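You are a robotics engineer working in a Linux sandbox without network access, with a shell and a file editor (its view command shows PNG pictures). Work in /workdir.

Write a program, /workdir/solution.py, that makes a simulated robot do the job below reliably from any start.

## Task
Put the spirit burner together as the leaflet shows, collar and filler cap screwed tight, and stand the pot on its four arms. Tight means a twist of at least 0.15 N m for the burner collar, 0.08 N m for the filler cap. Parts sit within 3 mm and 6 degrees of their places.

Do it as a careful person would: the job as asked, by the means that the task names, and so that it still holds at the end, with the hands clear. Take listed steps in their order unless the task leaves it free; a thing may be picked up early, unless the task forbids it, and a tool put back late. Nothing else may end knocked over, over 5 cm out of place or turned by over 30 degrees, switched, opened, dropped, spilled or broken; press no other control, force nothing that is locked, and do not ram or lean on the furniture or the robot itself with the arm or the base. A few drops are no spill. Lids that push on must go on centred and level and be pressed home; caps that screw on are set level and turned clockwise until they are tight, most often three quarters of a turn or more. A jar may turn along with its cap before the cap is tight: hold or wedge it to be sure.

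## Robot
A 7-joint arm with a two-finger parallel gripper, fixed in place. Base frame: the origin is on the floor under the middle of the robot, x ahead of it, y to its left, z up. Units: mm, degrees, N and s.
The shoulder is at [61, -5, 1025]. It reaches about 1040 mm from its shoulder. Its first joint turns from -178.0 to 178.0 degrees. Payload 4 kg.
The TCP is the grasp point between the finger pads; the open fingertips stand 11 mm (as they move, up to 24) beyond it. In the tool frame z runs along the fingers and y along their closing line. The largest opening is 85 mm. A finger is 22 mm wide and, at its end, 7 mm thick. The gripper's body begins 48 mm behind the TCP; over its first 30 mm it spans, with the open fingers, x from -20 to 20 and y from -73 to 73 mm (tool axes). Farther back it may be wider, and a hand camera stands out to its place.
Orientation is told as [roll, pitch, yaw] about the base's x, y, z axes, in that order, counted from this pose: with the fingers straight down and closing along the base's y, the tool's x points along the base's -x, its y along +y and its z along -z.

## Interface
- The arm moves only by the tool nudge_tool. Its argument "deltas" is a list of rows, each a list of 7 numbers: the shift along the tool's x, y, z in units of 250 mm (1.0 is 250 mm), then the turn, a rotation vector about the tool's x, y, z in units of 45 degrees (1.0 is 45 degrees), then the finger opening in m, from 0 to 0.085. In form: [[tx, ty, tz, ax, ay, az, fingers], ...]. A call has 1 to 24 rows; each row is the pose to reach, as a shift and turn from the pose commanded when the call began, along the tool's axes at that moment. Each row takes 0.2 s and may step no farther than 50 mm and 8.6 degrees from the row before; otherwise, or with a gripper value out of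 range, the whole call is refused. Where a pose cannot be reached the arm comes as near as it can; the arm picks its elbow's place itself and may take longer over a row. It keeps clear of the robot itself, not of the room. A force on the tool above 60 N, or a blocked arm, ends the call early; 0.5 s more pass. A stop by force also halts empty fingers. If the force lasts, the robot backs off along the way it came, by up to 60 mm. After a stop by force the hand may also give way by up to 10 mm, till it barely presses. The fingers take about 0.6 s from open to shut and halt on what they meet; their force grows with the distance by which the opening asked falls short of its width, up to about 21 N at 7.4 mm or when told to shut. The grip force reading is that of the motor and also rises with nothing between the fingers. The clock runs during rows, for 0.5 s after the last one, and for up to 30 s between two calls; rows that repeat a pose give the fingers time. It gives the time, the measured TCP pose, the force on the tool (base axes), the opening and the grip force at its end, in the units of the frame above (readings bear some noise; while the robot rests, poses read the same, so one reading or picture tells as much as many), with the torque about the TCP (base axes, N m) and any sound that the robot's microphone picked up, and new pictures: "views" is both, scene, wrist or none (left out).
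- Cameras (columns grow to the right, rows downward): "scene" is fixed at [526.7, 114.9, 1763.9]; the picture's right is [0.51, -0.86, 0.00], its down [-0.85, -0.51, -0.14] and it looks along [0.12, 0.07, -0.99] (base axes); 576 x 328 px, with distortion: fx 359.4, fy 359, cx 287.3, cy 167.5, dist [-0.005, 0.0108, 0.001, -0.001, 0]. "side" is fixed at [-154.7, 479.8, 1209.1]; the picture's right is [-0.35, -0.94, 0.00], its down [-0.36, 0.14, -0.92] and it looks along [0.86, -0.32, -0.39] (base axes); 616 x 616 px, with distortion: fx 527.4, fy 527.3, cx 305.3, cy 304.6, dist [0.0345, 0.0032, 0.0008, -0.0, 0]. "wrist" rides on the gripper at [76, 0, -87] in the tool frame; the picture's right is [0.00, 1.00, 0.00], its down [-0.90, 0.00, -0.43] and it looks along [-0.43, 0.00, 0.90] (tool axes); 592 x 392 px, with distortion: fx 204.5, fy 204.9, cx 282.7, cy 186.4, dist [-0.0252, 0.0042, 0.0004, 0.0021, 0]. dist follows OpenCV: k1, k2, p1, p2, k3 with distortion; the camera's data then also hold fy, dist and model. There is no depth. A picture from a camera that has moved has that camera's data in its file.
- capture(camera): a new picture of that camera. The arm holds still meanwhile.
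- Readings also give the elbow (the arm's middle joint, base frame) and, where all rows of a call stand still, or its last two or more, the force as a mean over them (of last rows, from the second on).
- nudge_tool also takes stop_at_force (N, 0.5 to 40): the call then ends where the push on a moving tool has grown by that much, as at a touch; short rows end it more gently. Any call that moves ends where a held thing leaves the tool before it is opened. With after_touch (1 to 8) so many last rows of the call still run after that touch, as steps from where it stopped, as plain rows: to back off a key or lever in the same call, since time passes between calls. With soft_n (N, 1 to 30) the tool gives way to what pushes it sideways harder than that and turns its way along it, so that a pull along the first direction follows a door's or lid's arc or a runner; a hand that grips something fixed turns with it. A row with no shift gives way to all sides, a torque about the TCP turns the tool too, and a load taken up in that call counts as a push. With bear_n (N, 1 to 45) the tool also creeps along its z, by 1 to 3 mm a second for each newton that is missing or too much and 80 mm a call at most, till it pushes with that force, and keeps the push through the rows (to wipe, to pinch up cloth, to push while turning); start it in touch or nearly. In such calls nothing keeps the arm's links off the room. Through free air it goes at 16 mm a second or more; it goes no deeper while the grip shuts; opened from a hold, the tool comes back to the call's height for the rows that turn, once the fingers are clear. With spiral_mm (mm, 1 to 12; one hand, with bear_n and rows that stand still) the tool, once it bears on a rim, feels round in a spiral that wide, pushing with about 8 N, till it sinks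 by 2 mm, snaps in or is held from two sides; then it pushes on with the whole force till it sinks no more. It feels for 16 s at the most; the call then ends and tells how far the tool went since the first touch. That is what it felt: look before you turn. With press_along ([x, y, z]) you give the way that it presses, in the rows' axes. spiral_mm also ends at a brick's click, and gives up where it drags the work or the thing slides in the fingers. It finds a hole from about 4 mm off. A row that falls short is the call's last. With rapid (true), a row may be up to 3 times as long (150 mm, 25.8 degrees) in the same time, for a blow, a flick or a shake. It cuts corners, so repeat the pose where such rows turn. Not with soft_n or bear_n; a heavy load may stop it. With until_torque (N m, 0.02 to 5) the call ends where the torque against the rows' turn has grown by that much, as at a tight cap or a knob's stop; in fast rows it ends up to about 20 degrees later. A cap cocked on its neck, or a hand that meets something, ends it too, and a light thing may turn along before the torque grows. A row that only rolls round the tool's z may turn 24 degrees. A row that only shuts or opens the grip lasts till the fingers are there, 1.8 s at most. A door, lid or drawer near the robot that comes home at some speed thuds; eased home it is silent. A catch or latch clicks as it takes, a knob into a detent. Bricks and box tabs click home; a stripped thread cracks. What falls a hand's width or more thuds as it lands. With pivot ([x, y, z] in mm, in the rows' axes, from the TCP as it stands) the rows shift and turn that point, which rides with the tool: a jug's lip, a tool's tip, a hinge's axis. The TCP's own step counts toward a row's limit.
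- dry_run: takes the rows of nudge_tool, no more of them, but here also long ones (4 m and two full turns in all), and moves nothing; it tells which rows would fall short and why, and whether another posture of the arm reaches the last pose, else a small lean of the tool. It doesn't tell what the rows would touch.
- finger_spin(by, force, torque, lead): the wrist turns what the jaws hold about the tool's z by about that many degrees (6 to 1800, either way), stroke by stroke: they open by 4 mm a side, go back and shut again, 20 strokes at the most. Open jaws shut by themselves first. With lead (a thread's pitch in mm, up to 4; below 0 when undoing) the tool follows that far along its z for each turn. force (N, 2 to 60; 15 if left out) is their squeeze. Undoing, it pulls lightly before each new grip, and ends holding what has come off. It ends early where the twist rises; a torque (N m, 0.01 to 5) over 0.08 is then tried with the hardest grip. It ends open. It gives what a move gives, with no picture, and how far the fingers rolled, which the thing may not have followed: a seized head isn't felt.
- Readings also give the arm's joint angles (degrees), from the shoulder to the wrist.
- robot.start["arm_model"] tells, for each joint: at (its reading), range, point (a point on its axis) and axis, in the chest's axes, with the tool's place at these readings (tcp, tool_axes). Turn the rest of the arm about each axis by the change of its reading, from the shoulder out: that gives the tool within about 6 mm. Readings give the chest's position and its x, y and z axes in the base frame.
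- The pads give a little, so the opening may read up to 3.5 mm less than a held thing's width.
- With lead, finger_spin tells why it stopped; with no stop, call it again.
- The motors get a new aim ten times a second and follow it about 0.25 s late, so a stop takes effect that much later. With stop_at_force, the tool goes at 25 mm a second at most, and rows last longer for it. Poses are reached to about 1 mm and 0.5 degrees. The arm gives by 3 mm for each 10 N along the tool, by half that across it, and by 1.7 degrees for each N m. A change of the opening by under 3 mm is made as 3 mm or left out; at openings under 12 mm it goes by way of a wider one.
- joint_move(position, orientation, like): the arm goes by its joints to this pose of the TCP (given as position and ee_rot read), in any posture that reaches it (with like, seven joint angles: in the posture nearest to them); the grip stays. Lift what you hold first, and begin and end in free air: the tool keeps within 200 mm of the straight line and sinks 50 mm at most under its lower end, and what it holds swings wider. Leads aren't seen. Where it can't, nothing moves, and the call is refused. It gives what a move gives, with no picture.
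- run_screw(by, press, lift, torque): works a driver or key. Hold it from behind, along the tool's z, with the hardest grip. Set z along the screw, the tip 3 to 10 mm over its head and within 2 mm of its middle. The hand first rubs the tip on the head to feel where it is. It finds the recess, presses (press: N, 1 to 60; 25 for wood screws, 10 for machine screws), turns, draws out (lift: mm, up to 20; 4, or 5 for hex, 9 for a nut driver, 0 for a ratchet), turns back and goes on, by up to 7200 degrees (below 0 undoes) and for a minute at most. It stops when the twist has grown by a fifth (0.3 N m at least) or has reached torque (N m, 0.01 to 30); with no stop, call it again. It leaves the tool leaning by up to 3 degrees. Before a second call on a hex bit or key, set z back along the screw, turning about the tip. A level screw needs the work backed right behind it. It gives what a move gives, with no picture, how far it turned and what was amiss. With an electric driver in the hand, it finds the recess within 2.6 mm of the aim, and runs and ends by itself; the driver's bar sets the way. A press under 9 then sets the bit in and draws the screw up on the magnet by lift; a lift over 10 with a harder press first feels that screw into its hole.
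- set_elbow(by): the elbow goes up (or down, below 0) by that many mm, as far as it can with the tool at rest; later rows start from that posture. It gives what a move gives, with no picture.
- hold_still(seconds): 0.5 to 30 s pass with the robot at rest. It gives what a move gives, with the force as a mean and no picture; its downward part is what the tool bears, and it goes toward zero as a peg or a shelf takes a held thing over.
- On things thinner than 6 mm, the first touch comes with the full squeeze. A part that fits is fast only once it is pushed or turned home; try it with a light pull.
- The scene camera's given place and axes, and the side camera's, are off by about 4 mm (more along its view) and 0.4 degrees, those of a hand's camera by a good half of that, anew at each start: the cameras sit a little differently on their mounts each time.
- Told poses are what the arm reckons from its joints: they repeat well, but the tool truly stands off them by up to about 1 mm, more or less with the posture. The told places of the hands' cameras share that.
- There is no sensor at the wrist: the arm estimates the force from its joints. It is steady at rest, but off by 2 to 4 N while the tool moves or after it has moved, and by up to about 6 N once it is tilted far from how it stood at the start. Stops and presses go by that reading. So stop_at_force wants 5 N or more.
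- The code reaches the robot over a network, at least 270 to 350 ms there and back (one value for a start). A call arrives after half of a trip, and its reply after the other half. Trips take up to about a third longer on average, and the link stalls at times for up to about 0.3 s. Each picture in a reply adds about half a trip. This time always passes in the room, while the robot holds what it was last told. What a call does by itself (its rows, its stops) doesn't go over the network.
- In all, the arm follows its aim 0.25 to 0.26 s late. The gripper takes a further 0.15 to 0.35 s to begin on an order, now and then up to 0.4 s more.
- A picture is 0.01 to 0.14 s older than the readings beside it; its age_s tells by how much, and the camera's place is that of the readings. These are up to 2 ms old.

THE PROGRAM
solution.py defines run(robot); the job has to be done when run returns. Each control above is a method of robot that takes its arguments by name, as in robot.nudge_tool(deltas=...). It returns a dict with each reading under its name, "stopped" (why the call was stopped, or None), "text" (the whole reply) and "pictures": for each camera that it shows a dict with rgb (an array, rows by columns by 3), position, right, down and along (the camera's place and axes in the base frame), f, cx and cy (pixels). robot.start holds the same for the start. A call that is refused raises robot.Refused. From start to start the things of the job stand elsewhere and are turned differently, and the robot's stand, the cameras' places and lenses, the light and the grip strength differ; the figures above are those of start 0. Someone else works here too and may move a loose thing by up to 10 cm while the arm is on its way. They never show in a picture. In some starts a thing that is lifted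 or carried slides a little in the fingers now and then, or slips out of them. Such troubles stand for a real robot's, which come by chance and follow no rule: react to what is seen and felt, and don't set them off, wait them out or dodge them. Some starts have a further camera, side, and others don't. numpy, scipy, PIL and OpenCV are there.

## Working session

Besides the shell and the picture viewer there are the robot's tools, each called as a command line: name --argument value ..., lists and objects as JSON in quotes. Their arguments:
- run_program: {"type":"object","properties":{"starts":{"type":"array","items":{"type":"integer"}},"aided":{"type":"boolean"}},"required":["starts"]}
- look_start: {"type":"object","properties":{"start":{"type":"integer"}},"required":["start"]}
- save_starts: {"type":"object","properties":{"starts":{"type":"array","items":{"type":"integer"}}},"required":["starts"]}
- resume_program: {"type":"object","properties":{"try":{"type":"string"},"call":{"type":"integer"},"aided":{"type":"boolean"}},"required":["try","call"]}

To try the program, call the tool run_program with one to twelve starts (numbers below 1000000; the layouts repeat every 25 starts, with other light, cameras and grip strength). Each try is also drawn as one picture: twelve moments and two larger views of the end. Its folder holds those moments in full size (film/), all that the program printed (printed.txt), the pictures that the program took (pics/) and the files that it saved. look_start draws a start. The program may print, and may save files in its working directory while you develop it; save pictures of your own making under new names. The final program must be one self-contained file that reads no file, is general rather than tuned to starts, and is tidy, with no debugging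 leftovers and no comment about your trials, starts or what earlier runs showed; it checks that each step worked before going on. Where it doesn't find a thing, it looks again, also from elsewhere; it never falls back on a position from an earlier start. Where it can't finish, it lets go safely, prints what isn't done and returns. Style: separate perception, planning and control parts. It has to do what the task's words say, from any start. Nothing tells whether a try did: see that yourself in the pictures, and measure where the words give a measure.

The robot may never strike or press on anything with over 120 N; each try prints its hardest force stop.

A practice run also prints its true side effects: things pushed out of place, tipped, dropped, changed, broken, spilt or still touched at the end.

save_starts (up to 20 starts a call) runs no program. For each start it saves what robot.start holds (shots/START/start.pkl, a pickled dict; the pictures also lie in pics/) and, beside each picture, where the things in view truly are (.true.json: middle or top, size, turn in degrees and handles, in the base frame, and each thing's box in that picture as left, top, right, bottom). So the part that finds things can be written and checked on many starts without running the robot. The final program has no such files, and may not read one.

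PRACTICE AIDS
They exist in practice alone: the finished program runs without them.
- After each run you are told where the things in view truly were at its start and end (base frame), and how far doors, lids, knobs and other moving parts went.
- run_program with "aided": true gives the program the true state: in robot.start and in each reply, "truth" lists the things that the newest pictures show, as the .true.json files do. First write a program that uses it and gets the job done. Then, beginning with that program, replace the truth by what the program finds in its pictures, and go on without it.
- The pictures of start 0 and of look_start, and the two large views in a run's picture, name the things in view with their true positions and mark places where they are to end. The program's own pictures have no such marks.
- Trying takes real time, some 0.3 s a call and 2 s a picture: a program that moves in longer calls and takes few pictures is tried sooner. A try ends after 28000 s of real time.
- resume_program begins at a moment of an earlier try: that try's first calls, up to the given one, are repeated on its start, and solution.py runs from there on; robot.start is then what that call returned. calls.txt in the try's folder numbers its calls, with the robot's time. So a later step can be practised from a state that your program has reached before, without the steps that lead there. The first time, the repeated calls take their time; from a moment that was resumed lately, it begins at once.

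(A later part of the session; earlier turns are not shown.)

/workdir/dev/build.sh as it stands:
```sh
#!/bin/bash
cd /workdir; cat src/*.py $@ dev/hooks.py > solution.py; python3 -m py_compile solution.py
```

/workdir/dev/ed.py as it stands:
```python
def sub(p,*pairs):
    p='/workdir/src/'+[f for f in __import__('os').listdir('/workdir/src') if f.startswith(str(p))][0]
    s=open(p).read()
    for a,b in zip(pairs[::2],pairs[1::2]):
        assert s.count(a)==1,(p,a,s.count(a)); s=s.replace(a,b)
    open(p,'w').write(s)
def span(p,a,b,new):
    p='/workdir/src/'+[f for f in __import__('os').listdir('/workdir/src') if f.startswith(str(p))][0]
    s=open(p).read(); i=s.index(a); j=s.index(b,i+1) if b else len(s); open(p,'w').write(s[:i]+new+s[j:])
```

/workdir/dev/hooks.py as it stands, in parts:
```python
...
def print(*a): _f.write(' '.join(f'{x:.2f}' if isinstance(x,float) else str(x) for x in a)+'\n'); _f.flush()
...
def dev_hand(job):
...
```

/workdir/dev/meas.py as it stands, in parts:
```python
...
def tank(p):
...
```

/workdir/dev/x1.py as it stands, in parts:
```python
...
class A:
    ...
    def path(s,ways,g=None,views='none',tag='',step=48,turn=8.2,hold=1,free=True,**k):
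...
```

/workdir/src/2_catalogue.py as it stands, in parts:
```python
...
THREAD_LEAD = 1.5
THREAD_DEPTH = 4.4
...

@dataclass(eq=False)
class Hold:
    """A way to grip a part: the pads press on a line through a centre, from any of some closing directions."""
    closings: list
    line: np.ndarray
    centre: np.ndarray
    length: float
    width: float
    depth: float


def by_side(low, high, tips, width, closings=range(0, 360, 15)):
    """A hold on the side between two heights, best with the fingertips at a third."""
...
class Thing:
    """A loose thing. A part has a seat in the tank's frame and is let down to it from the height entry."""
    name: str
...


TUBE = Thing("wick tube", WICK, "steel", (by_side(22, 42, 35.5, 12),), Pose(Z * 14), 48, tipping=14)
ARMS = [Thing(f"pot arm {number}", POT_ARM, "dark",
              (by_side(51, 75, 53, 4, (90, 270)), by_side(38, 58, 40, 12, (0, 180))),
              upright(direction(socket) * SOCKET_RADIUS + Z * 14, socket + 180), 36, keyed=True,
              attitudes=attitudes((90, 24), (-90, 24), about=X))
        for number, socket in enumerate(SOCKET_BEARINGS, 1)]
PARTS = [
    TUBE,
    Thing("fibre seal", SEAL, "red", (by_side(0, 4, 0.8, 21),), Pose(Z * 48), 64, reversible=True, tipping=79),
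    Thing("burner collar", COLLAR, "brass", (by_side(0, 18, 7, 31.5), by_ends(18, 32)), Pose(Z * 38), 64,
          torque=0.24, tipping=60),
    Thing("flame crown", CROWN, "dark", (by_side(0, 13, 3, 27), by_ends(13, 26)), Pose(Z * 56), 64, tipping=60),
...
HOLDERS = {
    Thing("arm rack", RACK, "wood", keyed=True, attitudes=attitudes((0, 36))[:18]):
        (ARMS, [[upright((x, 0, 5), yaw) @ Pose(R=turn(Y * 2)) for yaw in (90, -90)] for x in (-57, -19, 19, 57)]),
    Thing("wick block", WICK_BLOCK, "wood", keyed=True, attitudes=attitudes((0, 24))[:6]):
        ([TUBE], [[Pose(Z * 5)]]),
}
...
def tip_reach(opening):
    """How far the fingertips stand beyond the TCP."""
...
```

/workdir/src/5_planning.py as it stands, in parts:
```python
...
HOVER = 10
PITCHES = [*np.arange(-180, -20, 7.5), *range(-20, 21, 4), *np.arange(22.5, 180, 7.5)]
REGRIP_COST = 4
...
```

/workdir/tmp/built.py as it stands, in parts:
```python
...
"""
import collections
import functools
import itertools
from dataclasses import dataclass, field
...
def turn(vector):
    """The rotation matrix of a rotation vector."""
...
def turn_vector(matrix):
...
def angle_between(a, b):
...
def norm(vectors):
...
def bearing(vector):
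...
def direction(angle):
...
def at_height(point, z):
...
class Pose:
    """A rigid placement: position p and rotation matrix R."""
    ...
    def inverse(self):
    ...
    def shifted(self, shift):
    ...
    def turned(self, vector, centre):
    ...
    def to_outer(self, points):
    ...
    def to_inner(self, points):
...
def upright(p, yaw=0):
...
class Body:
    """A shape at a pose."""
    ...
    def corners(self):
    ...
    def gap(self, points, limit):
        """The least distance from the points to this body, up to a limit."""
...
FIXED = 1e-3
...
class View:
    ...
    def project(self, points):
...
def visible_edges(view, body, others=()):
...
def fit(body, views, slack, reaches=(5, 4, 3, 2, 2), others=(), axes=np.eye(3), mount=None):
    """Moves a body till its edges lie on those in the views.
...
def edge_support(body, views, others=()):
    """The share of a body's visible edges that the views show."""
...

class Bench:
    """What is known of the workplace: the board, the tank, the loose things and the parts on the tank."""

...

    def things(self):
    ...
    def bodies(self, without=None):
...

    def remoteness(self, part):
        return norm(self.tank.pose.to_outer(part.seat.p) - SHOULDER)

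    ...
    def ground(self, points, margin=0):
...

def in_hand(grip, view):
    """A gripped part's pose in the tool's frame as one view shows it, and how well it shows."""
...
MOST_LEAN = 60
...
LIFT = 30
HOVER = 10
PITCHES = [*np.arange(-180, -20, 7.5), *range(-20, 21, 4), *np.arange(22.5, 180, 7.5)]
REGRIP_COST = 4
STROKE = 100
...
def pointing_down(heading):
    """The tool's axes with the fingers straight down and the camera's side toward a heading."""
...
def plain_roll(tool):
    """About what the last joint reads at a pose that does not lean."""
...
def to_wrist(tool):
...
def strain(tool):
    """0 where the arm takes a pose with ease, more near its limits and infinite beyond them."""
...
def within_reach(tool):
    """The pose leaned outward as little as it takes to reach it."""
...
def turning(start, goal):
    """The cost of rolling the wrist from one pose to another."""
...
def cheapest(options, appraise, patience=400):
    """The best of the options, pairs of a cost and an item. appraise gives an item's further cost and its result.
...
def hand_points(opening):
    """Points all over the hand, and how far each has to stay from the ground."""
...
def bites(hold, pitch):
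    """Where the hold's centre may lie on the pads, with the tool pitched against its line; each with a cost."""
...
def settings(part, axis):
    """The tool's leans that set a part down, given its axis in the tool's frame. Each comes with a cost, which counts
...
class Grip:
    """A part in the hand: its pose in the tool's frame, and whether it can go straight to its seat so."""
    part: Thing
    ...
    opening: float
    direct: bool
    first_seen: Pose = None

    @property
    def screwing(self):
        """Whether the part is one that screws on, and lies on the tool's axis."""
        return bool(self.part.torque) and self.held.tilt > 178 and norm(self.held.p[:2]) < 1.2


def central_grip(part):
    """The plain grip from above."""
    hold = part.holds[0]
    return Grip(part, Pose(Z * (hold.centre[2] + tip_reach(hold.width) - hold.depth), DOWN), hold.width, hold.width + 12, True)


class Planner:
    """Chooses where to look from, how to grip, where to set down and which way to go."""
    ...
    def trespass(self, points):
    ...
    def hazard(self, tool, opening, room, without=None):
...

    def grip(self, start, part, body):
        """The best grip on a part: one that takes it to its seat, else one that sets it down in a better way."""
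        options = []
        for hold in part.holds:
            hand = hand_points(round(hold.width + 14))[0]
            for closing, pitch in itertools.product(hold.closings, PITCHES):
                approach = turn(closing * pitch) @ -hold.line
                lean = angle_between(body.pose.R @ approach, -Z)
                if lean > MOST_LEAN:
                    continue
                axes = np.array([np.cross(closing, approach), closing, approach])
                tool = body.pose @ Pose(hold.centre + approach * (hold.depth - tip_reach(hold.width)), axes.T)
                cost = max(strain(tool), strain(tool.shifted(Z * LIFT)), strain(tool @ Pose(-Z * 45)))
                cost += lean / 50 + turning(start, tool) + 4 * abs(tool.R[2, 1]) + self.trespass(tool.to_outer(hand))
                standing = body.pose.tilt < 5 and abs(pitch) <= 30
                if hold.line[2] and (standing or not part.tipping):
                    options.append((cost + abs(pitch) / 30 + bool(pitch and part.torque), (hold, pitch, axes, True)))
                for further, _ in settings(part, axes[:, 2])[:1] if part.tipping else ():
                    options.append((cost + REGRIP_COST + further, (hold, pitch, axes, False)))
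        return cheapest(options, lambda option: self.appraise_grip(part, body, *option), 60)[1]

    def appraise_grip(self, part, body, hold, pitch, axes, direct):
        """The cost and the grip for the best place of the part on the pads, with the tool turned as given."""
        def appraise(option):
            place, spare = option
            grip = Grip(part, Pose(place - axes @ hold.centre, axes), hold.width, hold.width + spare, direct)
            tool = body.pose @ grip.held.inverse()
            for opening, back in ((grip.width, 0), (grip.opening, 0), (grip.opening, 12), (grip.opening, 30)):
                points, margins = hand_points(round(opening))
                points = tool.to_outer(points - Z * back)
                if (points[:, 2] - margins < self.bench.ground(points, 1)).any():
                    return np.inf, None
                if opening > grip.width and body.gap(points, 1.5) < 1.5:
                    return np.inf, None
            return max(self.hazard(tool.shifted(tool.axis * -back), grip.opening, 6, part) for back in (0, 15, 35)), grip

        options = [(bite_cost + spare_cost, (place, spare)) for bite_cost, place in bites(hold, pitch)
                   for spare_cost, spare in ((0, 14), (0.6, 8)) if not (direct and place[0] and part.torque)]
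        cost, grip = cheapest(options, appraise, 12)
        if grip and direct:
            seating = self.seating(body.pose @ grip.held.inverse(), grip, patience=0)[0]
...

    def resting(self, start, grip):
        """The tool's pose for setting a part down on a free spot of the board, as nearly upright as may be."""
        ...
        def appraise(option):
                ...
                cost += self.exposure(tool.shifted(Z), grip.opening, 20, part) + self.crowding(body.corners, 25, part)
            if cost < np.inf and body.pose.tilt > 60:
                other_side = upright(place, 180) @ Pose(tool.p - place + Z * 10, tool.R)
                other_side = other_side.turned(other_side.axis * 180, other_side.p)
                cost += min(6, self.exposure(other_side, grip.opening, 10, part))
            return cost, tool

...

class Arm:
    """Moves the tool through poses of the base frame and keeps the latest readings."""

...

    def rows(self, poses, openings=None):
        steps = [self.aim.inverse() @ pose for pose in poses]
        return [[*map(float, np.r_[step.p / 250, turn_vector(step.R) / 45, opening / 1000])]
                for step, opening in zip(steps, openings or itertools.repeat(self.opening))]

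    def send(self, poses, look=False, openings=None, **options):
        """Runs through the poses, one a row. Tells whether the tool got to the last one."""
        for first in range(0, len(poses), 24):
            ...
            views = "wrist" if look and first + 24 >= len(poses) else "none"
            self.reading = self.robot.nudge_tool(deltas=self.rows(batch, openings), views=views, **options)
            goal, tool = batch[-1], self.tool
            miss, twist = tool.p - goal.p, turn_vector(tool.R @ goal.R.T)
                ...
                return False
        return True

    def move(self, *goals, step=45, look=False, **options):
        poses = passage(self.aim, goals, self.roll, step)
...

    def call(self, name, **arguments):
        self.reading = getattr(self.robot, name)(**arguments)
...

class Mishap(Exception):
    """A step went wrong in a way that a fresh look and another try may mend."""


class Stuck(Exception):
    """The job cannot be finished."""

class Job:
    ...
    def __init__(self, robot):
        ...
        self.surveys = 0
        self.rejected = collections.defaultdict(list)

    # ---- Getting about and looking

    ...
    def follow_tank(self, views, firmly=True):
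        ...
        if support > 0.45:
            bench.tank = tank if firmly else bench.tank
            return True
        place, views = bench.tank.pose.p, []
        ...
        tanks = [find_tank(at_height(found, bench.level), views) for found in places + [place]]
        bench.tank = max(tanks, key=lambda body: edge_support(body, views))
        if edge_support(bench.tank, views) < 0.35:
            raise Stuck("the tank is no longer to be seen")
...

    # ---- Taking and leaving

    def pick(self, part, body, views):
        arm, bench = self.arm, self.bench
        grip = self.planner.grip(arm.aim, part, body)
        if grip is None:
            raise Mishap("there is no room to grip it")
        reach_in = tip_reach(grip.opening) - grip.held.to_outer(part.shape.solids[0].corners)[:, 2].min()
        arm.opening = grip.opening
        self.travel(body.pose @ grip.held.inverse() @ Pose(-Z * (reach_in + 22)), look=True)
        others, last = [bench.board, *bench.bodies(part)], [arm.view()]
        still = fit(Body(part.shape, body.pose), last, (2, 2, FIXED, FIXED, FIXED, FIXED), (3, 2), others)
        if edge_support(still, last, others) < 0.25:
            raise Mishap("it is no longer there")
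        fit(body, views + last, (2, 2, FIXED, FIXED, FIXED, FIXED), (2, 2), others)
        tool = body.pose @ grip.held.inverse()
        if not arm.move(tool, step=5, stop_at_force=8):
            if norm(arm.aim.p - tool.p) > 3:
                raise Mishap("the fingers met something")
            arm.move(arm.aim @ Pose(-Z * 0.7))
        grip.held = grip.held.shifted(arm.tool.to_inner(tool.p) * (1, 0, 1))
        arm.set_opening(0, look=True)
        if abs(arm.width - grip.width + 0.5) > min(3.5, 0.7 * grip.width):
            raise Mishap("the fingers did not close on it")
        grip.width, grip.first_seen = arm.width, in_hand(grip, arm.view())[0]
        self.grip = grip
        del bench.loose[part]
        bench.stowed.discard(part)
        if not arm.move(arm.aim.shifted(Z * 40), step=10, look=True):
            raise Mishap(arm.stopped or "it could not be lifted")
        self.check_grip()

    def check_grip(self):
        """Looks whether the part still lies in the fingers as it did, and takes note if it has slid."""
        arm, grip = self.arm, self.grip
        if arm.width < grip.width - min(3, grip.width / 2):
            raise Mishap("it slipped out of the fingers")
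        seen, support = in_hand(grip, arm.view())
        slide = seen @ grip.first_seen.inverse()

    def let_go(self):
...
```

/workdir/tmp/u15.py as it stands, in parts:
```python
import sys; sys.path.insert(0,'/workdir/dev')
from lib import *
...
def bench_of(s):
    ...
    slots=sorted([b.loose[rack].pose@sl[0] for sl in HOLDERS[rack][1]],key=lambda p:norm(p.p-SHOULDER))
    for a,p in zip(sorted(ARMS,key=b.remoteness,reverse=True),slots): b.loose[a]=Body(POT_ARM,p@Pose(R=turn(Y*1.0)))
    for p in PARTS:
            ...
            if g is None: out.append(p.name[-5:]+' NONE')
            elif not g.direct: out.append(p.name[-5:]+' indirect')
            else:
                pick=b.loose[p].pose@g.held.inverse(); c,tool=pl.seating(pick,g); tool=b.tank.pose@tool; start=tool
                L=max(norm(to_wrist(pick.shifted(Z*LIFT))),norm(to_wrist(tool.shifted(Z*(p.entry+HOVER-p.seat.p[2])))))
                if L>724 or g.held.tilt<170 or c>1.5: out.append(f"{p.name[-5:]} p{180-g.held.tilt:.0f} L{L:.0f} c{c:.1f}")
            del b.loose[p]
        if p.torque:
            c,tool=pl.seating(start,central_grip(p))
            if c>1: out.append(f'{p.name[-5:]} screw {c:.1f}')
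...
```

```bash
cd /workdir && cat > tmp/ed3.py <<'EOF'
import sys; sys.path.insert(0,'/workdir/dev')
from ed import *

# ---------------- perception
sub(4,'''class Bench:
''','''@dataclass
class Berth:
    """A place on a host where a part is let down: its pose there, and the height from which it has to go straight."""
    host: Body
    seat: Pose
    entry: float


class Bench:
''',
'''    def remoteness(self, part):
''','''    def seat(self, part):
        return Berth(self.tank, part.seat, part.entry)

    def free_slots(self, part):
        """The berths in the holder that takes this kind of part."""
        taken = [self.loose[other].pose.p for other in self.stowed if other is not part]
        return [Berth(self.loose[holder], pose, holder.shape.corners[:, 2].max())
                for holder, (parts, slots) in HOLDERS.items() if part in parts and holder in self.loose
                for slot in slots for pose in slot
                if all(norm(self.loose[holder].pose.to_outer(pose.p) - place) > 15 for place in taken)]

    def remoteness(self, part):
''')
span(4,'def in_hand(grip, view):',None,'''def in_hand(shape, held, view):
    """A gripped shape's pose in the tool's frame as one view shows it; it may have slid down from where it was held."""
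    found = []
    for drop in (0, 5, 10):
        body = Body(shape, (view.tool @ held).shifted(-Z * drop))
        fit(body, [view], (1.5, 0.5, 4, 1, 5, FIXED), axes=view.tool.R)
        found.append((edge_support(body, [view]) - 0.12 * bool(drop), view.tool.inverse() @ body.pose))
    return max(found, key=lambda entry: entry[0])[1]


def displacement(shape, held, moved, view):
    """By how many pixels a gripped shape's edges differ between two poses in the tool's frame."""
    edges = visible_edges(view, Body(shape, view.tool @ held))
    across = ((view.project((view.tool @ moved).to_outer(edges.points)) - edges.pixels) * edges.normals).sum(1)
    return norm(across) / np.sqrt(max(len(across), 1))


def off_seat(part, views, bench):
    """A part as it is seen about its seat: the body, how far and how much turned it is from there, and how well it shows."""
    others, seat = bench.bodies(part), Body(part.shape, bench.tank.pose @ part.seat)
    body = fit(Body(part.shape, seat.pose), views, (4, 4, 6, 3, 3, 3 if part.keyed else FIXED), others=others)
    return body, body.middle - seat.middle, norm(turn_vector(body.pose.R @ seat.pose.R.T)), edge_support(body, views, others)
''')

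# ---------------- planning
span(5,'    def grip(self, start, part, body):','    def resting(self','''    def grip(self, start, part, body):
        """The best grip on a part: one that takes it to its seat, else one that sets it down in a better way."""
        options = []
        for hold in part.holds:
            hand = hand_points(round(hold.width + 14))[0]
            for closing, pitch in itertools.product(hold.closings, PITCHES):
                approach = turn(closing * pitch) @ -hold.line
                lean = angle_between(body.pose.R @ approach, -Z)
                if lean > MOST_LEAN:
                    continue
                axes = np.array([np.cross(closing, approach), closing, approach])
                tool = body.pose @ Pose(hold.centre + approach * (hold.depth - tip_reach(hold.width)), axes.T)
                cost = max(strain(tool), strain(tool.shifted(Z * LIFT)), strain(tool @ Pose(-Z * 45)))
                cost += lean / 50 + turning(start, tool) + 4 * abs(tool.R[2, 1]) + self.trespass(tool.to_outer(hand))
                standing = body.pose.tilt < 5 and abs(pitch) <= 30
                if hold.line[2] and (standing or not part.tipping and abs(pitch) <= 50):
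                    options.append((cost + abs(pitch) / 30 + bool(pitch and part.torque), (hold, pitch, axes, "seat")))
                if not part.tipping and abs(pitch) <= 50:
                    options.append((cost + abs(pitch) / 30 + REGRIP_COST, (hold, pitch, axes, "slot")))
                for further, _ in settings(part, axes[:, 2])[:1]:
                    options.append((cost + REGRIP_COST + further, (hold, pitch, axes, "board")))
        return cheapest(options, lambda option: self.appraise_grip(part, body, *option), 60)[1]

    def appraise_grip(self, part, body, hold, pitch, axes, goal):
        """The cost and the grip for the best place of the part on the pads, with the tool turned as given."""
        def appraise(option):
            place, spare = option
            grip = Grip(part, Pose(place - axes @ hold.centre, axes), hold.width, hold.width + spare, goal)
            tool = body.pose @ grip.held.inverse()
            for opening, back in ((grip.width, 0), (grip.opening, 0), (grip.opening, 12), (grip.opening, 30)):
                points, margins = hand_points(round(opening))
                points = tool.to_outer(points - Z * back)
                if (points[:, 2] - margins < self.bench.ground(points, 1)).any():
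                    return np.inf, None
                if opening > grip.width and body.gap(points, 1.5) < 1.5:
                    return np.inf, None
            return max(self.hazard(tool.shifted(tool.axis * -back), grip.opening, 6, part) for back in (0, 15, 35)), grip

        options = [(bite_cost + spare_cost, (place, spare)) for bite_cost, place in bites(hold, pitch)
                   for spare_cost, spare in ((0, 14), (0.6, 8)) if not (goal == "seat" and place[0] and part.torque)]
        cost, grip = cheapest(options, appraise, 12)
        if grip and goal != "board":
            berths = [self.bench.seat(part)] if goal == "seat" else self.bench.free_slots(part)
            docking = self.docking(body.pose @ grip.held.inverse(), grip, berths, patience=0)[0]
            cost += docking if part.keyed or docking == np.inf else 0
        return cost, grip

    def docking(self, start, grip, berths, patience=72):
        """The cost of the best of the berths for a gripped part, and that berth with the part turned the best way. For a
        part that screws on, that is where each stroke begins."""
        part, options = grip.part, []
        for berth, yaw in itertools.product(berths, [0] if part.keyed else range(0, 360, 5 if grip.screwing else 15)):
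            berth = Berth(berth.host, berth.seat @ upright(0 * Z, yaw), berth.entry)
            tool = berth.host.pose @ berth.seat @ grip.held.inverse()
            options.append((turning(start, tool) / 2, (berth, tool)))

        def appraise(option):
            berth, tool = option
            poses = [tool.turned(-Z * angle, tool.p) for angle in (np.linspace(0, STROKE, 5) if grip.screwing else [0])]
            cost = max(map(strain, [*poses, tool.shifted(Z * (berth.entry + HOVER - berth.seat.p[2]))]))
            if cost < np.inf:
                cost += max(self.exposure(pose, grip.width + 12, 8, part) for pose in poses)
            return cost, berth

        return cheapest(options, appraise, patience)

''')
sub(5,'''    """A part in the hand: its pose in the tool's frame, and whether it can go straight to its seat so."""''',
'''    """A part in the hand: its pose in the tool's frame, and whether it goes to its seat, a slot or the board so."""''',
'    direct: bool\n','    goal: str\n',
'hold.width, hold.width + 12, True)','hold.width, hold.width + 12, "seat")',
'''            if cost < np.inf and body.pose.tilt > 60:
                other_side = upright(place, 180) @ Pose(tool.p - place + Z * 10, tool.R)
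                other_side = other_side.turned(other_side.axis * 180, other_side.p)
                cost += min(6, self.exposure(other_side, grip.opening, 10, part))
''','''            if cost < np.inf and body.pose.tilt > 60:
                side = bearing(body.pose.axis)
                next_grip = upright(place + Z * 20 + direction(side) * 20, side) @ Pose(R=turn(Y * 47) @ pointing_down(180))
                cost += min(6, strain(next_grip) + self.exposure(next_grip, grip.opening, 10, part))
''')
sub(2,'Pose(Z * 14), 48, tipping=14)','Pose(Z * 14), 48)',
'''    """A loose thing. A part has a seat in the tank's frame and is let down to it from the height entry."""''',
'''    """A loose thing. A part has a seat in the tank's frame and is let down to it from the height entry. It topples
    from the tilt tipping; a part without one stands only in a holder."""''')

# ---------------- control
sub(7,'''class Arm:
''','''class Mishap(Exception):
    """A step went wrong in a way that a fresh look and another try may mend."""


class Arm:
''',
'''            self.reading = self.robot.nudge_tool(deltas=self.rows(batch, openings), views=views, **options)
''','''            self.order("nudge_tool", deltas=self.rows(batch), views=views, **options)
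''',
'''    def rows(self, poses, openings=None):
        steps = [self.aim.inverse() @ pose for pose in poses]
        return [[*map(float, np.r_[step.p / 250, turn_vector(step.R) / 45, opening / 1000])]
                for step, opening in zip(steps, openings or itertools.repeat(self.opening))]

    def send(self, poses, look=False, openings=None, **options):
''','''    def order(self, name, **arguments):
        try:
            self.reading = getattr(self.robot, name)(**arguments)
        except self.robot.Refused as refusal:
            raise Mishap(f"the robot refused: {refusal}") from None

    def rows(self, poses):
        steps = [self.aim.inverse() @ pose for pose in poses]
        return [[*map(float, np.r_[step.p / 250, turn_vector(step.R) / 45, self.opening / 1000])] for step in steps]

    def send(self, poses, look=False, **options):
''')
span(7,'    def call(self, name',None,'''    def feel_down(self):
        """Bears down and feels round for a way in."""
        self.send([self.aim] * 3, bear_n=10, spiral_mm=4, press_along=[*map(float, -Z @ self.aim.R)])
        self.aim = self.tool

    def spin(self, angle, torque):
        """Makes a stroke on a thread, clockwise or, below 0, back. Tells whether it met the torque."""
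        self.order("finger_spin", by=angle, lead=float(np.copysign(THREAD_LEAD, angle)), torque=torque)
        self.aim, self.opening = self.tool, self.width
        return "twist" in self.stopped


''')

# ---------------- job
span(8,'class Mishap(Exception):','class Stuck(','')
sub(8,'''        self.rejected = collections.defaultdict(list)
''','''        self.rejected = collections.defaultdict(list)
        self.done = set()
''',
'''            bench.tank = tank if firmly else bench.tank
''','''            bench.tank.pose = tank.pose if firmly else bench.tank.pose
''',
'''        bench.tank = max(tanks, key=lambda body: edge_support(body, views))
''','''        bench.tank.pose = max(tanks, key=lambda body: edge_support(body, views)).pose
''')
span(8,'    # ---- Taking and leaving',None,'''    # ---- Taking and leaving

    def pick(self, part, body, views):
        arm, bench = self.arm, self.bench
        grip = self.planner.grip(arm.aim, part, body)
        if grip is None:
            raise Mishap("there is no room to grip it")
        print('   grip', grip.goal, grip.held.p, grip.held.tilt, grip.width, grip.opening)  # dev
        TAG[0] = 'pick ' + part.name  # dev
        arm.opening = grip.opening
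        self.travel(body.pose @ grip.held.inverse() @ Pose(-Z * (grip.overlap + 22)), look=True)
        others, last = [bench.board, *bench.bodies(part)], [arm.view()]
        still = fit(Body(part.shape, body.pose), last, (2, 2, FIXED, FIXED, FIXED, FIXED), (3, 2), others)
        print('   still', still.pose.p - body.pose.p, edge_support(still, last, others))  # dev
        if edge_support(still, last, others) < 0.3:
            raise Mishap("it is no longer there")
        fit(body, views + last, (2, 2, FIXED, FIXED, FIXED, FIXED), (2, 2), others)
        tool = body.pose @ grip.held.inverse()
        if not arm.move(tool, step=5, stop_at_force=8):
            if norm(arm.aim.p - tool.p) > 3:
                raise Mishap("the fingers met something")
            arm.move(arm.aim @ Pose(-Z * 0.7))
        grip.held = grip.held.shifted(arm.tool.to_inner(tool.p) * (1, 0, 1))
        arm.set_opening(0, look=True)
        if abs(arm.width - grip.width + 0.5) > min(3.5, 0.7 * grip.width):
            raise Mishap("the fingers did not close on it")
        grip.width, grip.seen = arm.width, in_hand(part.shape, grip.held, arm.view())
        self.grip = grip
        del bench.loose[part]
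        bench.stowed.discard(part)
        TAG[0] = 'lift ' + part.name  # dev
        if not arm.move(arm.aim.shifted(Z * LIFT), step=10):
            raise Mishap(arm.stopped or "it could not be lifted")

    def holds(self):
        return self.grip is not None and self.arm.width > self.grip.width - min(3, self.grip.width / 2)

    def check_grip(self):
        """Looks whether the part still lies in the fingers as it did, and takes note if it has slid."""
        if not self.holds():
            raise Mishap("it slipped out of the fingers")
        grip, view = self.grip, self.arm.view()
        seen = in_hand(grip.part.shape, grip.seen, view)
        slid = displacement(grip.part.shape, grip.seen, seen, view) > 1.2
        print('   hand', 'SLID' * int(slid), displacement(grip.part.shape, grip.seen, seen, view), seen.p - grip.seen.p, turn_vector(seen.R @ grip.seen.R.T)[1], edge_support(Body(grip.part.shape, view.tool @ seen), [view]))  # dev
        if slid:
            grip.held, grip.seen = seen @ grip.seen.inverse() @ grip.held, seen
        dev_hand(self)  # dev
        return not slid

    def let_go(self):
        """Opens the fingers and draws them off what they held."""
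        arm, grip = self.arm, self.grip
        arm.set_opening(max(arm.width, grip.width + 10))
        self.grip = None
        arm.move(arm.aim @ Pose(-Z * (grip.overlap + 25)), step=10)

    def dock(self, berths):
        """Lowers the part in the hand into one of the berths, feeling for the way in if it stands on a rim."""
        arm, grip = self.arm, self.grip
        berth = self.planner.docking(arm.aim, grip, berths)[1]
        if berth is None:
            raise Mishap("its place cannot be reached so")
        depth = berth.seat.p[2] + THREAD_DEPTH * bool(grip.part.torque)

        def tool_at(height):
            return berth.host.pose @ Pose(at_height(berth.seat.p, height), berth.seat.R) @ grip.held.inverse()

        def excess():
            return berth.host.pose.to_inner((arm.tool @ grip.held).p)[2] - depth

        TAG[0] = 'dock ' + grip.part.name  # dev
        for _ in range(4):
            self.travel(tool_at(berth.entry + HOVER), look=True)
            if not self.check_grip() or berth.host is self.bench.tank and not self.follow_tank([arm.view()]):
                continue
            arm.move(tool_at(berth.entry + 4), step=10)
            arm.move(tool_at(depth - 2.5), step=1.5, stop_at_force=7)
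            print('   down', berth.host.pose.to_inner((arm.tool @ grip.held).p) - at_height(berth.seat.p, depth))  # dev
            if self.holds() and excess() > 2.5:
                arm.feel_down()
                print('   SPIRAL', berth.host.pose.to_inner((arm.tool @ grip.held).p) - at_height(berth.seat.p, depth))  # dev
            if excess() < 2.5 or not self.holds():
                return
            arm.move(arm.aim.shifted(Z * (berth.entry + HOVER - depth - excess())), step=5)
        raise Mishap("it did not go down into its place")

    def lay_down(self):
        """Puts the part in the hand on a free spot of the board."""
        arm = self.arm
        TAG[0] = 'rest ' + self.grip.part.name  # dev
        for _ in range(3):
            tool = self.planner.resting(arm.aim, self.grip)
            if tool is None:
                raise Stuck(f"there is no room to set the {self.grip.part.name} down")
            self.travel(tool.shifted(Z * 25), look=True)
            if self.check_grip():
                break
        if arm.move(tool.shifted(Z * 6), step=5, stop_at_force=8):
            arm.move(tool.shifted(-Z * 0.3), step=1.2, stop_at_force=7)

    def put_aside(self, slots):
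        """Leaves the part in the hand in one of the slots, or on the board if there is none."""
        part = self.grip.part
        if slots:
            self.dock(slots)
            self.bench.stowed.add(part)
        else:
            self.lay_down()
        self.bench.loose[part] = Body(part.shape, self.arm.tool @ self.grip.held)
        self.let_go()

    def free_hand(self):
        """After a mishap: gets the hand empty and up from the bench."""
        arm, bench = self.arm, self.bench
        if self.grip and (self.grip.part in bench.seated or not self.holds()):
            self.let_go()
        elif not self.grip and arm.opening == 0:
            arm.set_opening(arm.width + 14)
        rise = np.clip(bench.level + 130 - arm.aim.p[2], 0, 60)
        arm.move(within_reach(arm.aim.shifted(rise * (Z if self.grip else -arm.aim.axis))), step=10)
        if self.grip:
            slots = bench.free_slots(self.grip.part)
            reachable = self.planner.docking(arm.aim, self.grip, slots)[1]
            self.put_aside(slots if reachable and self.grip.goal == "seat" else [])

    # ---- Putting together

    def take_hold(self, part):
        """Brings the open fingers from above round a part that stands on its thread."""
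        arm, grip = self.arm, central_grip(part)
        berth = self.planner.docking(arm.aim, grip, [self.bench.seat(part)])[1]
        if berth is None:
            raise Stuck(f"the {part.name} cannot be reached from above")
        on_tank = (berth.seat @ grip.held.inverse()).shifted(Z * THREAD_DEPTH)
        arm.opening = grip.opening
        self.travel(self.bench.tank.pose @ on_tank.shifted(Z * (grip.overlap + 8)), look=True)
        if not self.follow_tank([arm.view()]) or not arm.move(self.bench.tank.pose @ on_tank, step=5, stop_at_force=8):
            raise Mishap("the fingers did not get round it")
        self.grip = grip

    def screw(self, part, loosen):
        """Turns a part that stands on its thread till it is tight, stroke by stroke."""
        arm = self.arm
        TAG[0] = 'screw ' + part.name  # dev
        if self.grip and not self.grip.screwing:
            self.let_go()
        if not self.grip:
            self.take_hold(part)
        start = arm.aim
        for _ in range(2 * loosen):
            arm.set_opening(self.grip.opening)
            arm.move(start.turned(-Z * STROKE, start.p))
            arm.spin(-STROKE, 2 * part.torque)
        for stroke in range(16):
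            if stroke or loosen:
                arm.opening = max(arm.opening, self.grip.width + 10)
                arm.move(start.shifted(-Z * min(THREAD_DEPTH, THREAD_LEAD * stroke * STROKE / 360)))
            if arm.spin(STROKE, part.torque):
                print('   tight after', stroke + 1)  # dev
                return
        raise Mishap("it does not get tight")

    def inspect(self, part):
        """Looks from two sides whether a part sits on its seat. One that does not counts as loose again, unless it is
        caught on its thread."""
        bench = self.bench
        TAG[0] = 'check ' + part.name  # dev
        views = self.look_from(self.planner.lookouts(self.arm.aim, bench.things()[part], 2))
        self.follow_tank(views)
        body, shift, angle, support = off_seat(part, views, bench)
        print('   SITS', shift @ bench.tank.pose.R, angle, support)  # dev
        if support > 0.4 and norm(shift) < 2.8 and angle < 5.7:
            return
        if not (part.torque and support > 0.4 and norm(shift[:2]) < 5):
            del bench.seated[part]
            bench.loose[part] = body
        raise Mishap("it does not sit right")

    def advance(self, part):
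        """Takes a part to its seat, or as far toward it as one grip allows."""
        bench = self.bench
        caught = part in bench.seated
        if not caught:
            self.pick(part, *self.locate(part))
            if self.grip.goal != "seat":
                self.put_aside(bench.free_slots(part) if self.grip.goal == "slot" else [])
                return
            self.dock([bench.seat(part)])
            bench.seated[part] = part.seat
        if part.torque:
            self.screw(part, loosen=caught)
        if self.grip:
            self.let_go()
        self.inspect(part)
        self.done.add(part)

    def next_part(self):
        """The leaflet's next part. Of the arms, those in the rack go first, which makes room there for the others."""
        left = [part for part in PARTS if part not in self.done]
        racked = [part for part in left if part in self.bench.stowed]
        return racked[0] if left[0] in ARMS and racked else left[0]

    def assemble(self):
        tries, in_order = collections.Counter(), True
        while len(self.done) < len(PARTS):
            part = self.next_part()
            tries[part] += 1
            if tries[part] > 10:
                raise Stuck(f"the {part.name} could not be put in its place")
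            print('=====', part.name)  # dev
            try:
                if in_order:
                    self.advance(part)
                else:
                    self.free_hand()
                    self.survey()
                    in_order = True
            except Mishap as mishap:
                print(f"{part.name}: {mishap}")
                in_order = False

    def withdraw(self):
        """Leaves whatever the hand holds on the board and lifts the hand clear."""
        arm = self.arm
        with contextlib.suppress(Mishap, Stuck):
            if self.grip:
                self.free_hand()
        with contextlib.suppress(Mishap):
            if self.grip:
                arm.move(arm.aim.shifted(-Z * 200), step=5, stop_at_force=8)
                self.let_go()
            arm.move(within_reach(arm.aim.shifted(Z * 100)), step=20)


def run(robot):
    job = Job(robot)
    try:
        job.arrive()
        job.survey()
        job.assemble()
        print("The burner is together and the pot stands on it.")
    except (Stuck, Mishap) as reason:
        print(f"Stopped: {reason}. Not done:", ", ".join(part.name for part in PARTS if part not in job.done))
    job.withdraw()
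''')
sub(5,'''    first_seen: Pose = None
''','''    seen: Pose = None

    @property
    def overlap(self):
        """How far the fingertips reach past the part's nearest end."""
        return tip_reach(self.width) - self.held.to_outer(self.part.shape.solids[0].corners)[:, 2].min()
''')
sub(1,'import collections\n','import collections\nimport contextlib\n')
EOF
python3 tmp/ed3.py && sed -i 's/not g.direct/g.goal!="seat"/; s/c,tool=pl.seating(pick,g); tool=b.tank.pose@tool/c,be=pl.docking(pick,g,[b.seat(p)]); tool=b.tank.pose@be.seat@g.held.inverse()/; s/pl.seating(start,central_grip(p))/pl.docking(start,central_grip(p),[b.seat(p)])/; s/\x27 indirect\x27/\x27 \x27+g.goal/; s/b.loose\[a\]=Body(POT_ARM,p@Pose(R=turn(Y\*1.0)))/b.loose[a]=Body(POT_ARM,p@Pose(R=turn(Y*1.0))); b.stowed.add(a)/; s/            del b.loose\[p\]/            del b.loose[p]; b.stowed.discard(p)/' tmp/u15.py && dev/build.sh && cd tmp && (python3 u15.py 0 2 9 18 & python3 u15.py 22 7 11 ; wait)
```

```text
22 686 40 r cap p0 L711 c3.3|r cap screw 3.1|arm 4 p12 L698 c1.3|pot board 10s
7 627 40 r cap p30 L562 c1.0|r cap screw 3.2 10s
11 591 -45 r cap p22 L608 c0.6|r cap screw 2.4|arm 1 p0 L662 c1.5 11s
0 679 -45 r cap p20 L672 c0.3|r cap screw 2.4|pot p16 L709 c0.0 13s
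2 526 -48 r cap p0 L605 c2.4|r cap screw 2.3|arm 1 p0 L603 c1.7|pot p22 L696 c0.0 12s
9 591 -45 crown p30 L566 c0.7|r cap board|r cap screw 2.3|guard p12 L652 c0.0|arm 1 p0 L662 c1.5 11s
18 710 -45  tube p0 L724 c1.6| seal p16 L703 c0.1|r cap p0 L678 c2.7|r cap screw 2.3|guard p0 L725 c0.6|uffer p20 L731 c3.8|arm 1 slot|arm 2 slot|pot p20 L707 c0.0 12s
```

```bash
cd /workdir && cat > tmp/ed4.py <<'EOF'
import sys; sys.path.insert(0,'/workdir/dev')
from ed import *
sub(8,'''        """Turns a part that stands on its thread till it is tight, stroke by stroke."""''',
'''        """Turns a part that stands on its thread, stroke by stroke, and tells whether it got tight."""''',
'''                return
        raise Mishap("it does not get tight")
''','''                return True
        return False
''',
'''        if part.torque:
            self.screw(part, loosen=caught)
        if self.grip:
            self.let_go()
        self.inspect(part)
        self.done.add(part)
''','''        fast = not part.torque or (caught or self.holds()) and self.screw(part, loosen=caught)
        if self.grip:
            self.let_go()
        self.inspect(part)
        if fast:
            self.done.add(part)
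''')
EOF
python3 tmp/ed4.py; cd tmp; cat > u16.py <<'EOF'
from u15 import *
b=bench_of(18); pl=Planner(b)
print('tank',b.tank.pose.p,b.tank.pose.yaw)
for a in ARMS:
    body=b.loose[a]; seat=b.tank.pose@a.seat
    print(a.name,'slot',body.pose.p,round(body.pose.yaw),'seat',seat.p,round(seat.yaw))
    for hold in a.holds:
      for pitch in (-40,-30,-20,-12,-8,-4,0,4,8,12,20,30,40):
        closing=hold.closings[0]; approach=turn(closing*pitch)@-hold.line
        axes=np.array([np.cross(closing,approach),closing,approach])
        t=Pose(hold.centre + approach * (hold.depth - tip_reach(hold.width)), axes.T)
        L=[norm(to_wrist((body.pose@t).shifted(Z*h))) for h in (0,LIFT)]+[norm(to_wrist((seat@t).shifted(Z*h))) for h in (0,32)]
        if a in ARMS[:2] or pitch==0: print('   w',hold.width,'p',pitch,np.round(L))
EOF
python3 u16.py
```

```text
tank [682. 343. 737.] -45.0
pot arm 1 slot [684.69 178.31 742.  ] 45 seat [748. 343. 751.] 180
   w 4 p -40 [493. 496. 960. 962.]
   w 4 p -30 [533. 538. 919. 922.]
   w 4 p -20 [579. 584. 874. 878.]
   w 4 p -12 [617. 622. 836. 841.]
   w 4 p -8 [636. 642. 817. 822.]
   w 4 p -4 [656. 661. 797. 802.]
   w 4 p 0 [675. 681. 777. 782.]
   w 4 p 4 [695. 700. 757. 762.]
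   w 4 p 8 [714. 719. 737. 742.]
   w 4 p 12 [733. 737. 717. 722.]
   w 4 p 20 [770. 773. 678. 683.]
   w 4 p 30 [813. 815. 632. 636.]
   w 4 p 40 [852. 854. 591. 594.]
   w 12 p -40 [593. 595. 701. 703.]
   w 12 p -30 [607. 610. 713. 717.]
   w 12 p -20 [625. 629. 730. 735.]
   w 12 p -12 [643. 647. 747. 751.]
   w 12 p -8 [652. 657. 756. 761.]
   w 12 p -4 [662. 667. 765. 770.]
   w 12 p 0 [673. 678. 775. 780.]
   w 12 p 4 [684. 688. 785. 790.]
   w 12 p 8 [695. 699. 796. 800.]
   w 12 p 12 [706. 710. 807. 811.]
   w 12 p 20 [729. 732. 828. 832.]
   w 12 p 30 [757. 760. 856. 858.]
   w 12 p 40 [785. 786. 883. 884.]
pot arm 2 slot [711.56 151.44 742.  ] 45 seat [682. 409. 751.] -90
   w 4 p -40 [518. 521. 877. 879.]
   w 4 p -30 [556. 561. 847. 850.]
   w 4 p -20 [600. 605. 816. 820.]
   w 4 p -12 [637. 642. 790. 795.]
   w 4 p -8 [656. 661. 778. 783.]
   w 4 p -4 [675. 680. 765. 771.]
   w 4 p 0 [694. 699. 753. 758.]
   w 4 p 4 [713. 718. 741. 746.]
   w 4 p 8 [731. 736. 729. 734.]
   w 4 p 12 [750. 754. 717. 723.]
   w 4 p 20 [786. 789. 696. 701.]
   w 4 p 30 [828. 831. 673. 677.]
   w 4 p 40 [867. 868. 655. 657.]
   w 12 p -40 [601. 603. 927. 928.]
   w 12 p -30 [617. 620. 887. 889.]
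   w 12 p -20 [638. 642. 843. 847.]
   w 12 p -12 [658. 663. 807. 811.]
   w 12 p -8 [669. 673. 789. 793.]
   w 12 p -4 [680. 685. 770. 775.]
   w 12 p 0 [691. 696. 751. 756.]
   w 12 p 4 [703. 708. 732. 737.]
   w 12 p 8 [715. 719. 714. 719.]
   w 12 p 12 [727. 731. 695. 700.]
   w 12 p 20 [752. 755. 659. 664.]
   w 12 p 30 [782. 784. 618. 621.]
   w 12 p 40 [811. 812. 582. 584.]
pot arm 3 slot [765.31  97.69 742.  ] 45 seat [616. 343. 751.] 0
   w 4 p 0 [736. 740. 663. 669.]
   w 12 p 0 [733. 738. 661. 666.]
pot arm 4 slot [738.44 124.56 742.  ] 45 seat [682. 277. 751.] 90
   w 4 p 0 [714. 719. 690. 696.]
   w 12 p 0 [712. 716. 688. 693.]
```

```bash
cd /workdir && cat > tmp/ed5.py <<'EOF'
import sys; sys.path.insert(0,'/workdir/dev')
from ed import *
sub(2,'''              (by_side(51, 75, 53, 4, (90, 270)), by_side(38, 58, 40, 12, (0, 180))),
''','''              (by_side(51, 75, 53, 4, (90, 270)), by_side(38, 58, 40, 12, (0, 180)),
               Hold([X, -X], Z, X * 20 + Z * 72, 6, 51.8, 10)),
''')
sub(5,'''        for hold in part.holds:
''','''        for rank, hold in enumerate(part.holds):
''','''cost += lean / 50 + turning(start, tool) + 4 * abs(tool.R[2, 1]) + self.trespass(tool.to_outer(hand))
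''','''cost += rank / 2 + lean / 50 + turning(start, tool) + 4 * abs(tool.R[2, 1])
                cost += self.trespass(tool.to_outer(hand))
''',
'''                if not part.tipping and abs(pitch) <= 50:
                    options.append((cost + abs(pitch) / 30 + REGRIP_COST''','''                if not part.tipping and abs(pitch) <= 50 and part not in self.bench.stowed:
                    options.append((cost + abs(pitch) / 30 + REGRIP_COST''')
EOF
python3 tmp/ed5.py; cd tmp; cat > u17.py <<'EOF'
from u15 import *
def sim(b,pl,p,start,out,always=False):
    for k in range(5):
        g=pl.grip(start,p,b.loose[p])
        if g is None: out.append(p.name[-5:]+' NONE'); break
        pick=b.loose[p].pose@g.held.inverse(); del b.loose[p]; b.stowed.discard(p)
        desc=f"{p.name[-5:]} w{g.width:.0f} p{180-g.held.tilt:.0f}"
        if g.goal=='board':
            tool=pl.resting(pick,g)
            if tool is None: out.append(desc+' NOREST'); break
            b.loose[p]=Body(p.shape,tool@g.held); start=tool; out.append(desc+f' board t{b.loose[p].pose.tilt:.0f}'); continue
        c,be=pl.docking(pick,g,[b.seat(p)] if g.goal=='seat' else b.free_slots(p)); tool=be.host.pose@be.seat@g.held.inverse(); start=tool
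        if g.goal=='slot': b.loose[p]=Body(p.shape,be.host.pose@be.seat); b.stowed.add(p); out.append(desc+f' slot c{c:.1f}'); continue
        L=max(norm(to_wrist(pick.shifted(Z*LIFT))),norm(to_wrist(tool.shifted(Z*(p.entry+HOVER-p.seat.p[2])))))
        if always or k or L>724 or g.held.tilt<170 or (c>1.5 and not p.torque) or (p in ARMS and g.width>5): out.append(desc+f" L{L:.0f} c{c:.1f}")
        break
    b.loose.pop(p,None)
    return start
if __name__=='__main__':
  for s in map(int,sys.argv[1:]):
    b=bench_of(s); pl=Planner(b); start=Pose((550,200,900),pointing_down(20)); out=[]; t0=time.time()
    for p in PARTS:
        if p in b.loose: start=sim(b,pl,p,start,out)
        b.seated[p]=p.seat
    print(s,'|'.join(out),f'{time.time()-t0:.0f}s',flush=True)
EOF
(python3 u17.py 0 1 2 3 4 5 6 7 8 9 10 11 12 > a.txt & python3 u17.py 13 14 15 16 17 18 19 20 21 22 23 24 > b.txt; wait); cat a.txt b.txt
```

```text
0 r cap w21 p20 L672 c0.3|arm 1 w52 p12 L713 c0.6|pot w55 p16 L709 c0.0 12s
1 crown w27 p22 L541 c0.4|uffer w21 p20 L674 c3.2|arm 4 w4 p0 L594 c1.5 10s
2 arm 1 w4 p0 L603 c1.7|pot w55 p22 L696 c0.0 11s
3 arm 1 w52 p0 L664 c0.3 9s
4 r cap w21 p20 L575 c0.5|uffer w21 p22 L695 c3.3|arm 4 w4 p0 L612 c1.7 10s
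5 uffer w21 p30 L670 c1.5|arm 1 w4 p0 L645 c1.7|pot w55 p20 L672 c1.6 10s
6 guard w58 p22 L553 c0.0|uffer w21 p22 L683 c1.4|arm 1 w4 p0 L666 c1.8 9s
7 r cap w21 p30 L562 c1.0 9s
8 arm 1 w4 p0 L662 c1.5 11s
9 crown w27 p30 L566 c0.7|r cap w21 p30 board t0|r cap w21 p0 L598 c2.4|guard w58 p12 L652 c0.0|arm 1 w4 p0 L662 c1.5 13s
10 r cap w21 p30 L605 c0.8|uffer w21 p30 L704 c1.6|arm 1 w4 p0 L666 c1.8|pot w55 p12 L696 c0.2 9s
11 r cap w21 p22 L608 c0.6|arm 1 w4 p0 L662 c1.5 10s
12 crown w27 p22 L638 c0.4|arm 4 w4 p8 L703 c1.8 11s
13  seal w21 p16 L637 c0.0|arm 1 w4 p0 L690 c1.7|pot w55 p16 L709 c0.1 10s
14 arm 1 w52 p0 L705 c0.3 9s
15 uffer w21 p20 L630 c0.8|arm 3 w4 p0 L663 c1.5|pot w55 p12 L709 c0.4 11s
16 r cap w21 p22 L588 c0.7 11s
17 crown w27 p22 L603 c0.4|arm 1 w4 p0 L690 c1.7 9s
18  tube w12 p0 L724 c1.6| seal w21 p16 L703 c0.1|guard w58 p0 L725 c0.6|uffer w21 p20 L731 c3.8|arm 1 w52 p16 L728 c1.3|arm 2 w12 p45 board t82|arm 2 w12 p45 slot c1.0|arm 2 w52 p8 L714 c0.5|pot w55 p20 L707 c0.0 15s
19 crown w27 p30 L504 c0.5|uffer w21 p0 L684 c3.4|arm 4 w4 p8 L667 c1.6 11s
20 arm 1 w52 p0 L705 c0.3|pot w55 p22 L711 c0.4 9s
21 guard w58 p20 L611 c0.0|uffer w21 p30 L686 c1.7|arm 1 w4 p0 L674 c1.6|pot w55 p12 L706 c0.2 11s
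22 arm 4 w4 p12 L698 c1.3|pot w55 p22 board t0|pot w55 p8 L731 c2.2 13s
23  seal w21 p12 L616 c0.0|guard w58 p20 L604 c0.0|uffer w21 p16 L646 c0.7|arm 1 w4 p0 L662 c1.5 10s
24 arm 1 w52 p0 L612 c0.3 10s
```

```bash
cd /workdir/tmp; cat > u18.py <<'EOF'
from u17 import *
b=bench_of(18); pl=Planner(b); start=Pose((550,200,900),pointing_down(20))
for p in PARTS[:8]:
    b.loose.pop(p,None); b.stowed.discard(p); b.seated[p]=p.seat
p=ARMS[1]; body=b.loose[p]; hold=p.holds[2]
for closing in hold.closings:
  for pitch in (-12,-8,8,12):
    approach=turn(closing*pitch)@-hold.line; axes=np.array([np.cross(closing,approach),closing,approach])
    tool = body.pose @ Pose(hold.centre + approach * (hold.depth - tip_reach(hold.width)), axes.T)
    c,g=pl.appraise_grip(p,body,hold,pitch,axes,'seat')
    t2=b.tank.pose@p.seat@body.pose.inverse()@tool
    print(closing,pitch,round(strain(tool.shifted(Z*LIFT)),2),round(plain_roll(tool)),round(norm(to_wrist(tool))),c,'seat',round(plain_roll(t2)),round(norm(to_wrist(t2))),strain(t2),pl.exposure(t2,64,8,p))
EOF
python3 u18.py
```

```text
[1. 0. 0.] -12 0.53 121 680 inf seat -32 798 inf 0.11848127812463348
[1. 0. 0.] -8 0.52 121 690 inf seat -32 780 inf 0.03310672931071021
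[1. 0. 0.] 8 inf 121 734 0.4776539454511207 seat -32 706 0.0 0.03310672931071021
[1. 0. 0.] 12 inf 121 746 0.5004695820445448 seat -32 687 0.0 0.11848127812463344
[-1. -0. -0.] -12 inf -59 746 1.8337466956446828 seat 148 687 1.1972537214399608 0.11848127812463344
[-1. -0. -0.] -8 inf -59 734 1.8115270534329815 seat 148 706 1.1979815278702346 0.03310672931071021
[-1. -0. -0.] 8 0.0 -59 690 inf seat 148 780 inf 0.03310672931071021
[-1. -0. -0.] 12 0.0 -59 680 inf seat 148 798 inf 0.1229832566188076
```

```bash
cd /workdir && sed -i 's/\*range(-20, 21, 4)/*range(-20, 21, 2)/' src/5_planning.py && cd tmp && python3 u17.py 18 && cd .. && dev/build.sh && python3 - <<'EOF'
import subprocess
print(subprocess.run('python3 -m pyflakes solution.py',shell=True,capture_output=True,text=True))
EOF
```

```text
18  tube w12 p0 L724 c1.6| seal w21 p14 L705 c0.1|guard w58 p0 L725 c0.6|uffer w21 p20 L731 c3.8|arm 1 w52 p16 L728 c1.3|arm 2 w12 p45 board t82|arm 2 w12 p45 slot c1.0|arm 2 w52 p6 L721 c0.8|pot w55 p20 L707 c0.0 24s
CompletedProcess(args='python3 -m pyflakes solution.py', returncode=1, stdout='', stderr='
python3.13: No module named pyflakes\n')
```

```bash
cd /workdir/tmp; sed -i 's/for pitch in (-12,-8,8,12)/for pitch in (-6,-4,-2,2,4,6)/' u18.py; python3 u18.py
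```

```text
[1. 0. 0.] -6 0.52 121 695 inf seat -32 771 inf 0.011287359553573333
[1. 0. 0.] -4 0.52 121 701 inf seat -32 762 inf 0.0008004230160931255
[1. 0. 0.] -2 0.58 121 706 inf seat -32 752 inf 0.0
[1. 0. 0.] 2 1.02 121 717 inf seat -32 734 inf 0.0
[1. 0. 0.] 4 1.33 121 723 1.1893310726925321 seat -32 724 0.5724861583211895 0.0008004230160931255
[1. 0. 0.] 6 inf 121 729 0.8276961126965514 seat -32 715 0.1990930531511549 0.011287359553573333
[-1. -0. -0.] -6 inf -59 729 2.1618721146523137 seat 148 715 1.3974409529405376 0.011287359553573333
[-1. -0. -0.] -4 0.79 -59 723 2.5238120941263515 seat 148 724 1.7712014762240818 0.0008004230160931255
[-1. -0. -0.] -2 0.49 -59 717 inf seat 148 734 inf 0.0
[-1. -0. -0.] 2 0.05 -59 706 inf seat 148 752 inf 0.0
[-1. -0. -0.] 4 0.0 -59 701 inf seat 148 762 inf 0.0008004230160931255
[-1. -0. -0.] 6 0.0 -59 695 inf seat 148 771 inf 0.011287359553573333
```

```bash
cd /workdir && cat > tmp/ed6.py <<'EOF'
import sys; sys.path.insert(0,'/workdir/dev')
from ed import *
sub(5,'''                cost = max(strain(tool), strain(tool.shifted(Z * LIFT)), strain(tool @ Pose(-Z * 45)))
''','''                ready = tool @ Pose(-Z * (hold.depth + hold.length / 2 + STAND_OFF))
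                cost = max(strain(tool), strain(tool.shifted(Z * LIFT)), strain(ready))
''','HOVER = 10\n','HOVER = 10\nSTAND_OFF = 22\n')
sub(8,'grip.overlap + 22','grip.overlap + STAND_OFF','grip.overlap + 25','grip.overlap + STAND_OFF')
EOF
python3 tmp/ed6.py; cd tmp && python3 u17.py 18 && cd .. && dev/build.sh
```

```text
18  tube w12 p0 L724 c1.6| seal w21 p14 L705 c0.1|guard w58 p0 L725 c0.6|uffer w21 p20 L731 c3.8|arm 1 w52 p16 L728 c1.3|arm 2 w12 p45 board t82|arm 2 w12 p45 slot c1.0|arm 2 w52 p6 L721 c0.8|pot w55 p20 L707 c0.0 24s
```

```bash
cd /workdir/tmp; cat >> u18.py <<'EOF'
orig=pl.appraise_grip; n=[0]
def spy(part,body,hold,pitch,axes,goal):
    r=orig(part,body,hold,pitch,axes,goal); n[0]+=1
    if r[0]<np.inf or (hold.width>50 and 0<abs(pitch)<7): print(n[0],hold.width,pitch,goal,r[0])
    return r
pl.appraise_grip=spy
pl.grip(start,p,body)
closing=X;pitch=4;approach=turn(closing*pitch)@-hold.line; axes=np.array([np.cross(closing,approach),closing,approach])
tool = body.pose @ Pose(hold.centre + approach * (hold.depth - tip_reach(hold.width)), axes.T)
print(norm(to_wrist(tool@Pose(-Z*35))),norm(to_wrist(tool.shifted(Z*30))))
EOF
python3 u18.py | tail -n +13
```

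```text
25 51.8 4 seat inf
27 51.8 2 seat inf
28 51.8 6 seat inf
48 51.8 -2 seat inf
57 51.8 -4 seat inf
59 51.8 -2 seat inf
62 51.8 -6 seat inf
78 51.8 2 seat inf
103 12 37.5 board 1.1045495677510184
104 12 45.0 board 0.140625
105 51.8 37.5 board 0.0
731.6358149917908 727.9233779124852
```

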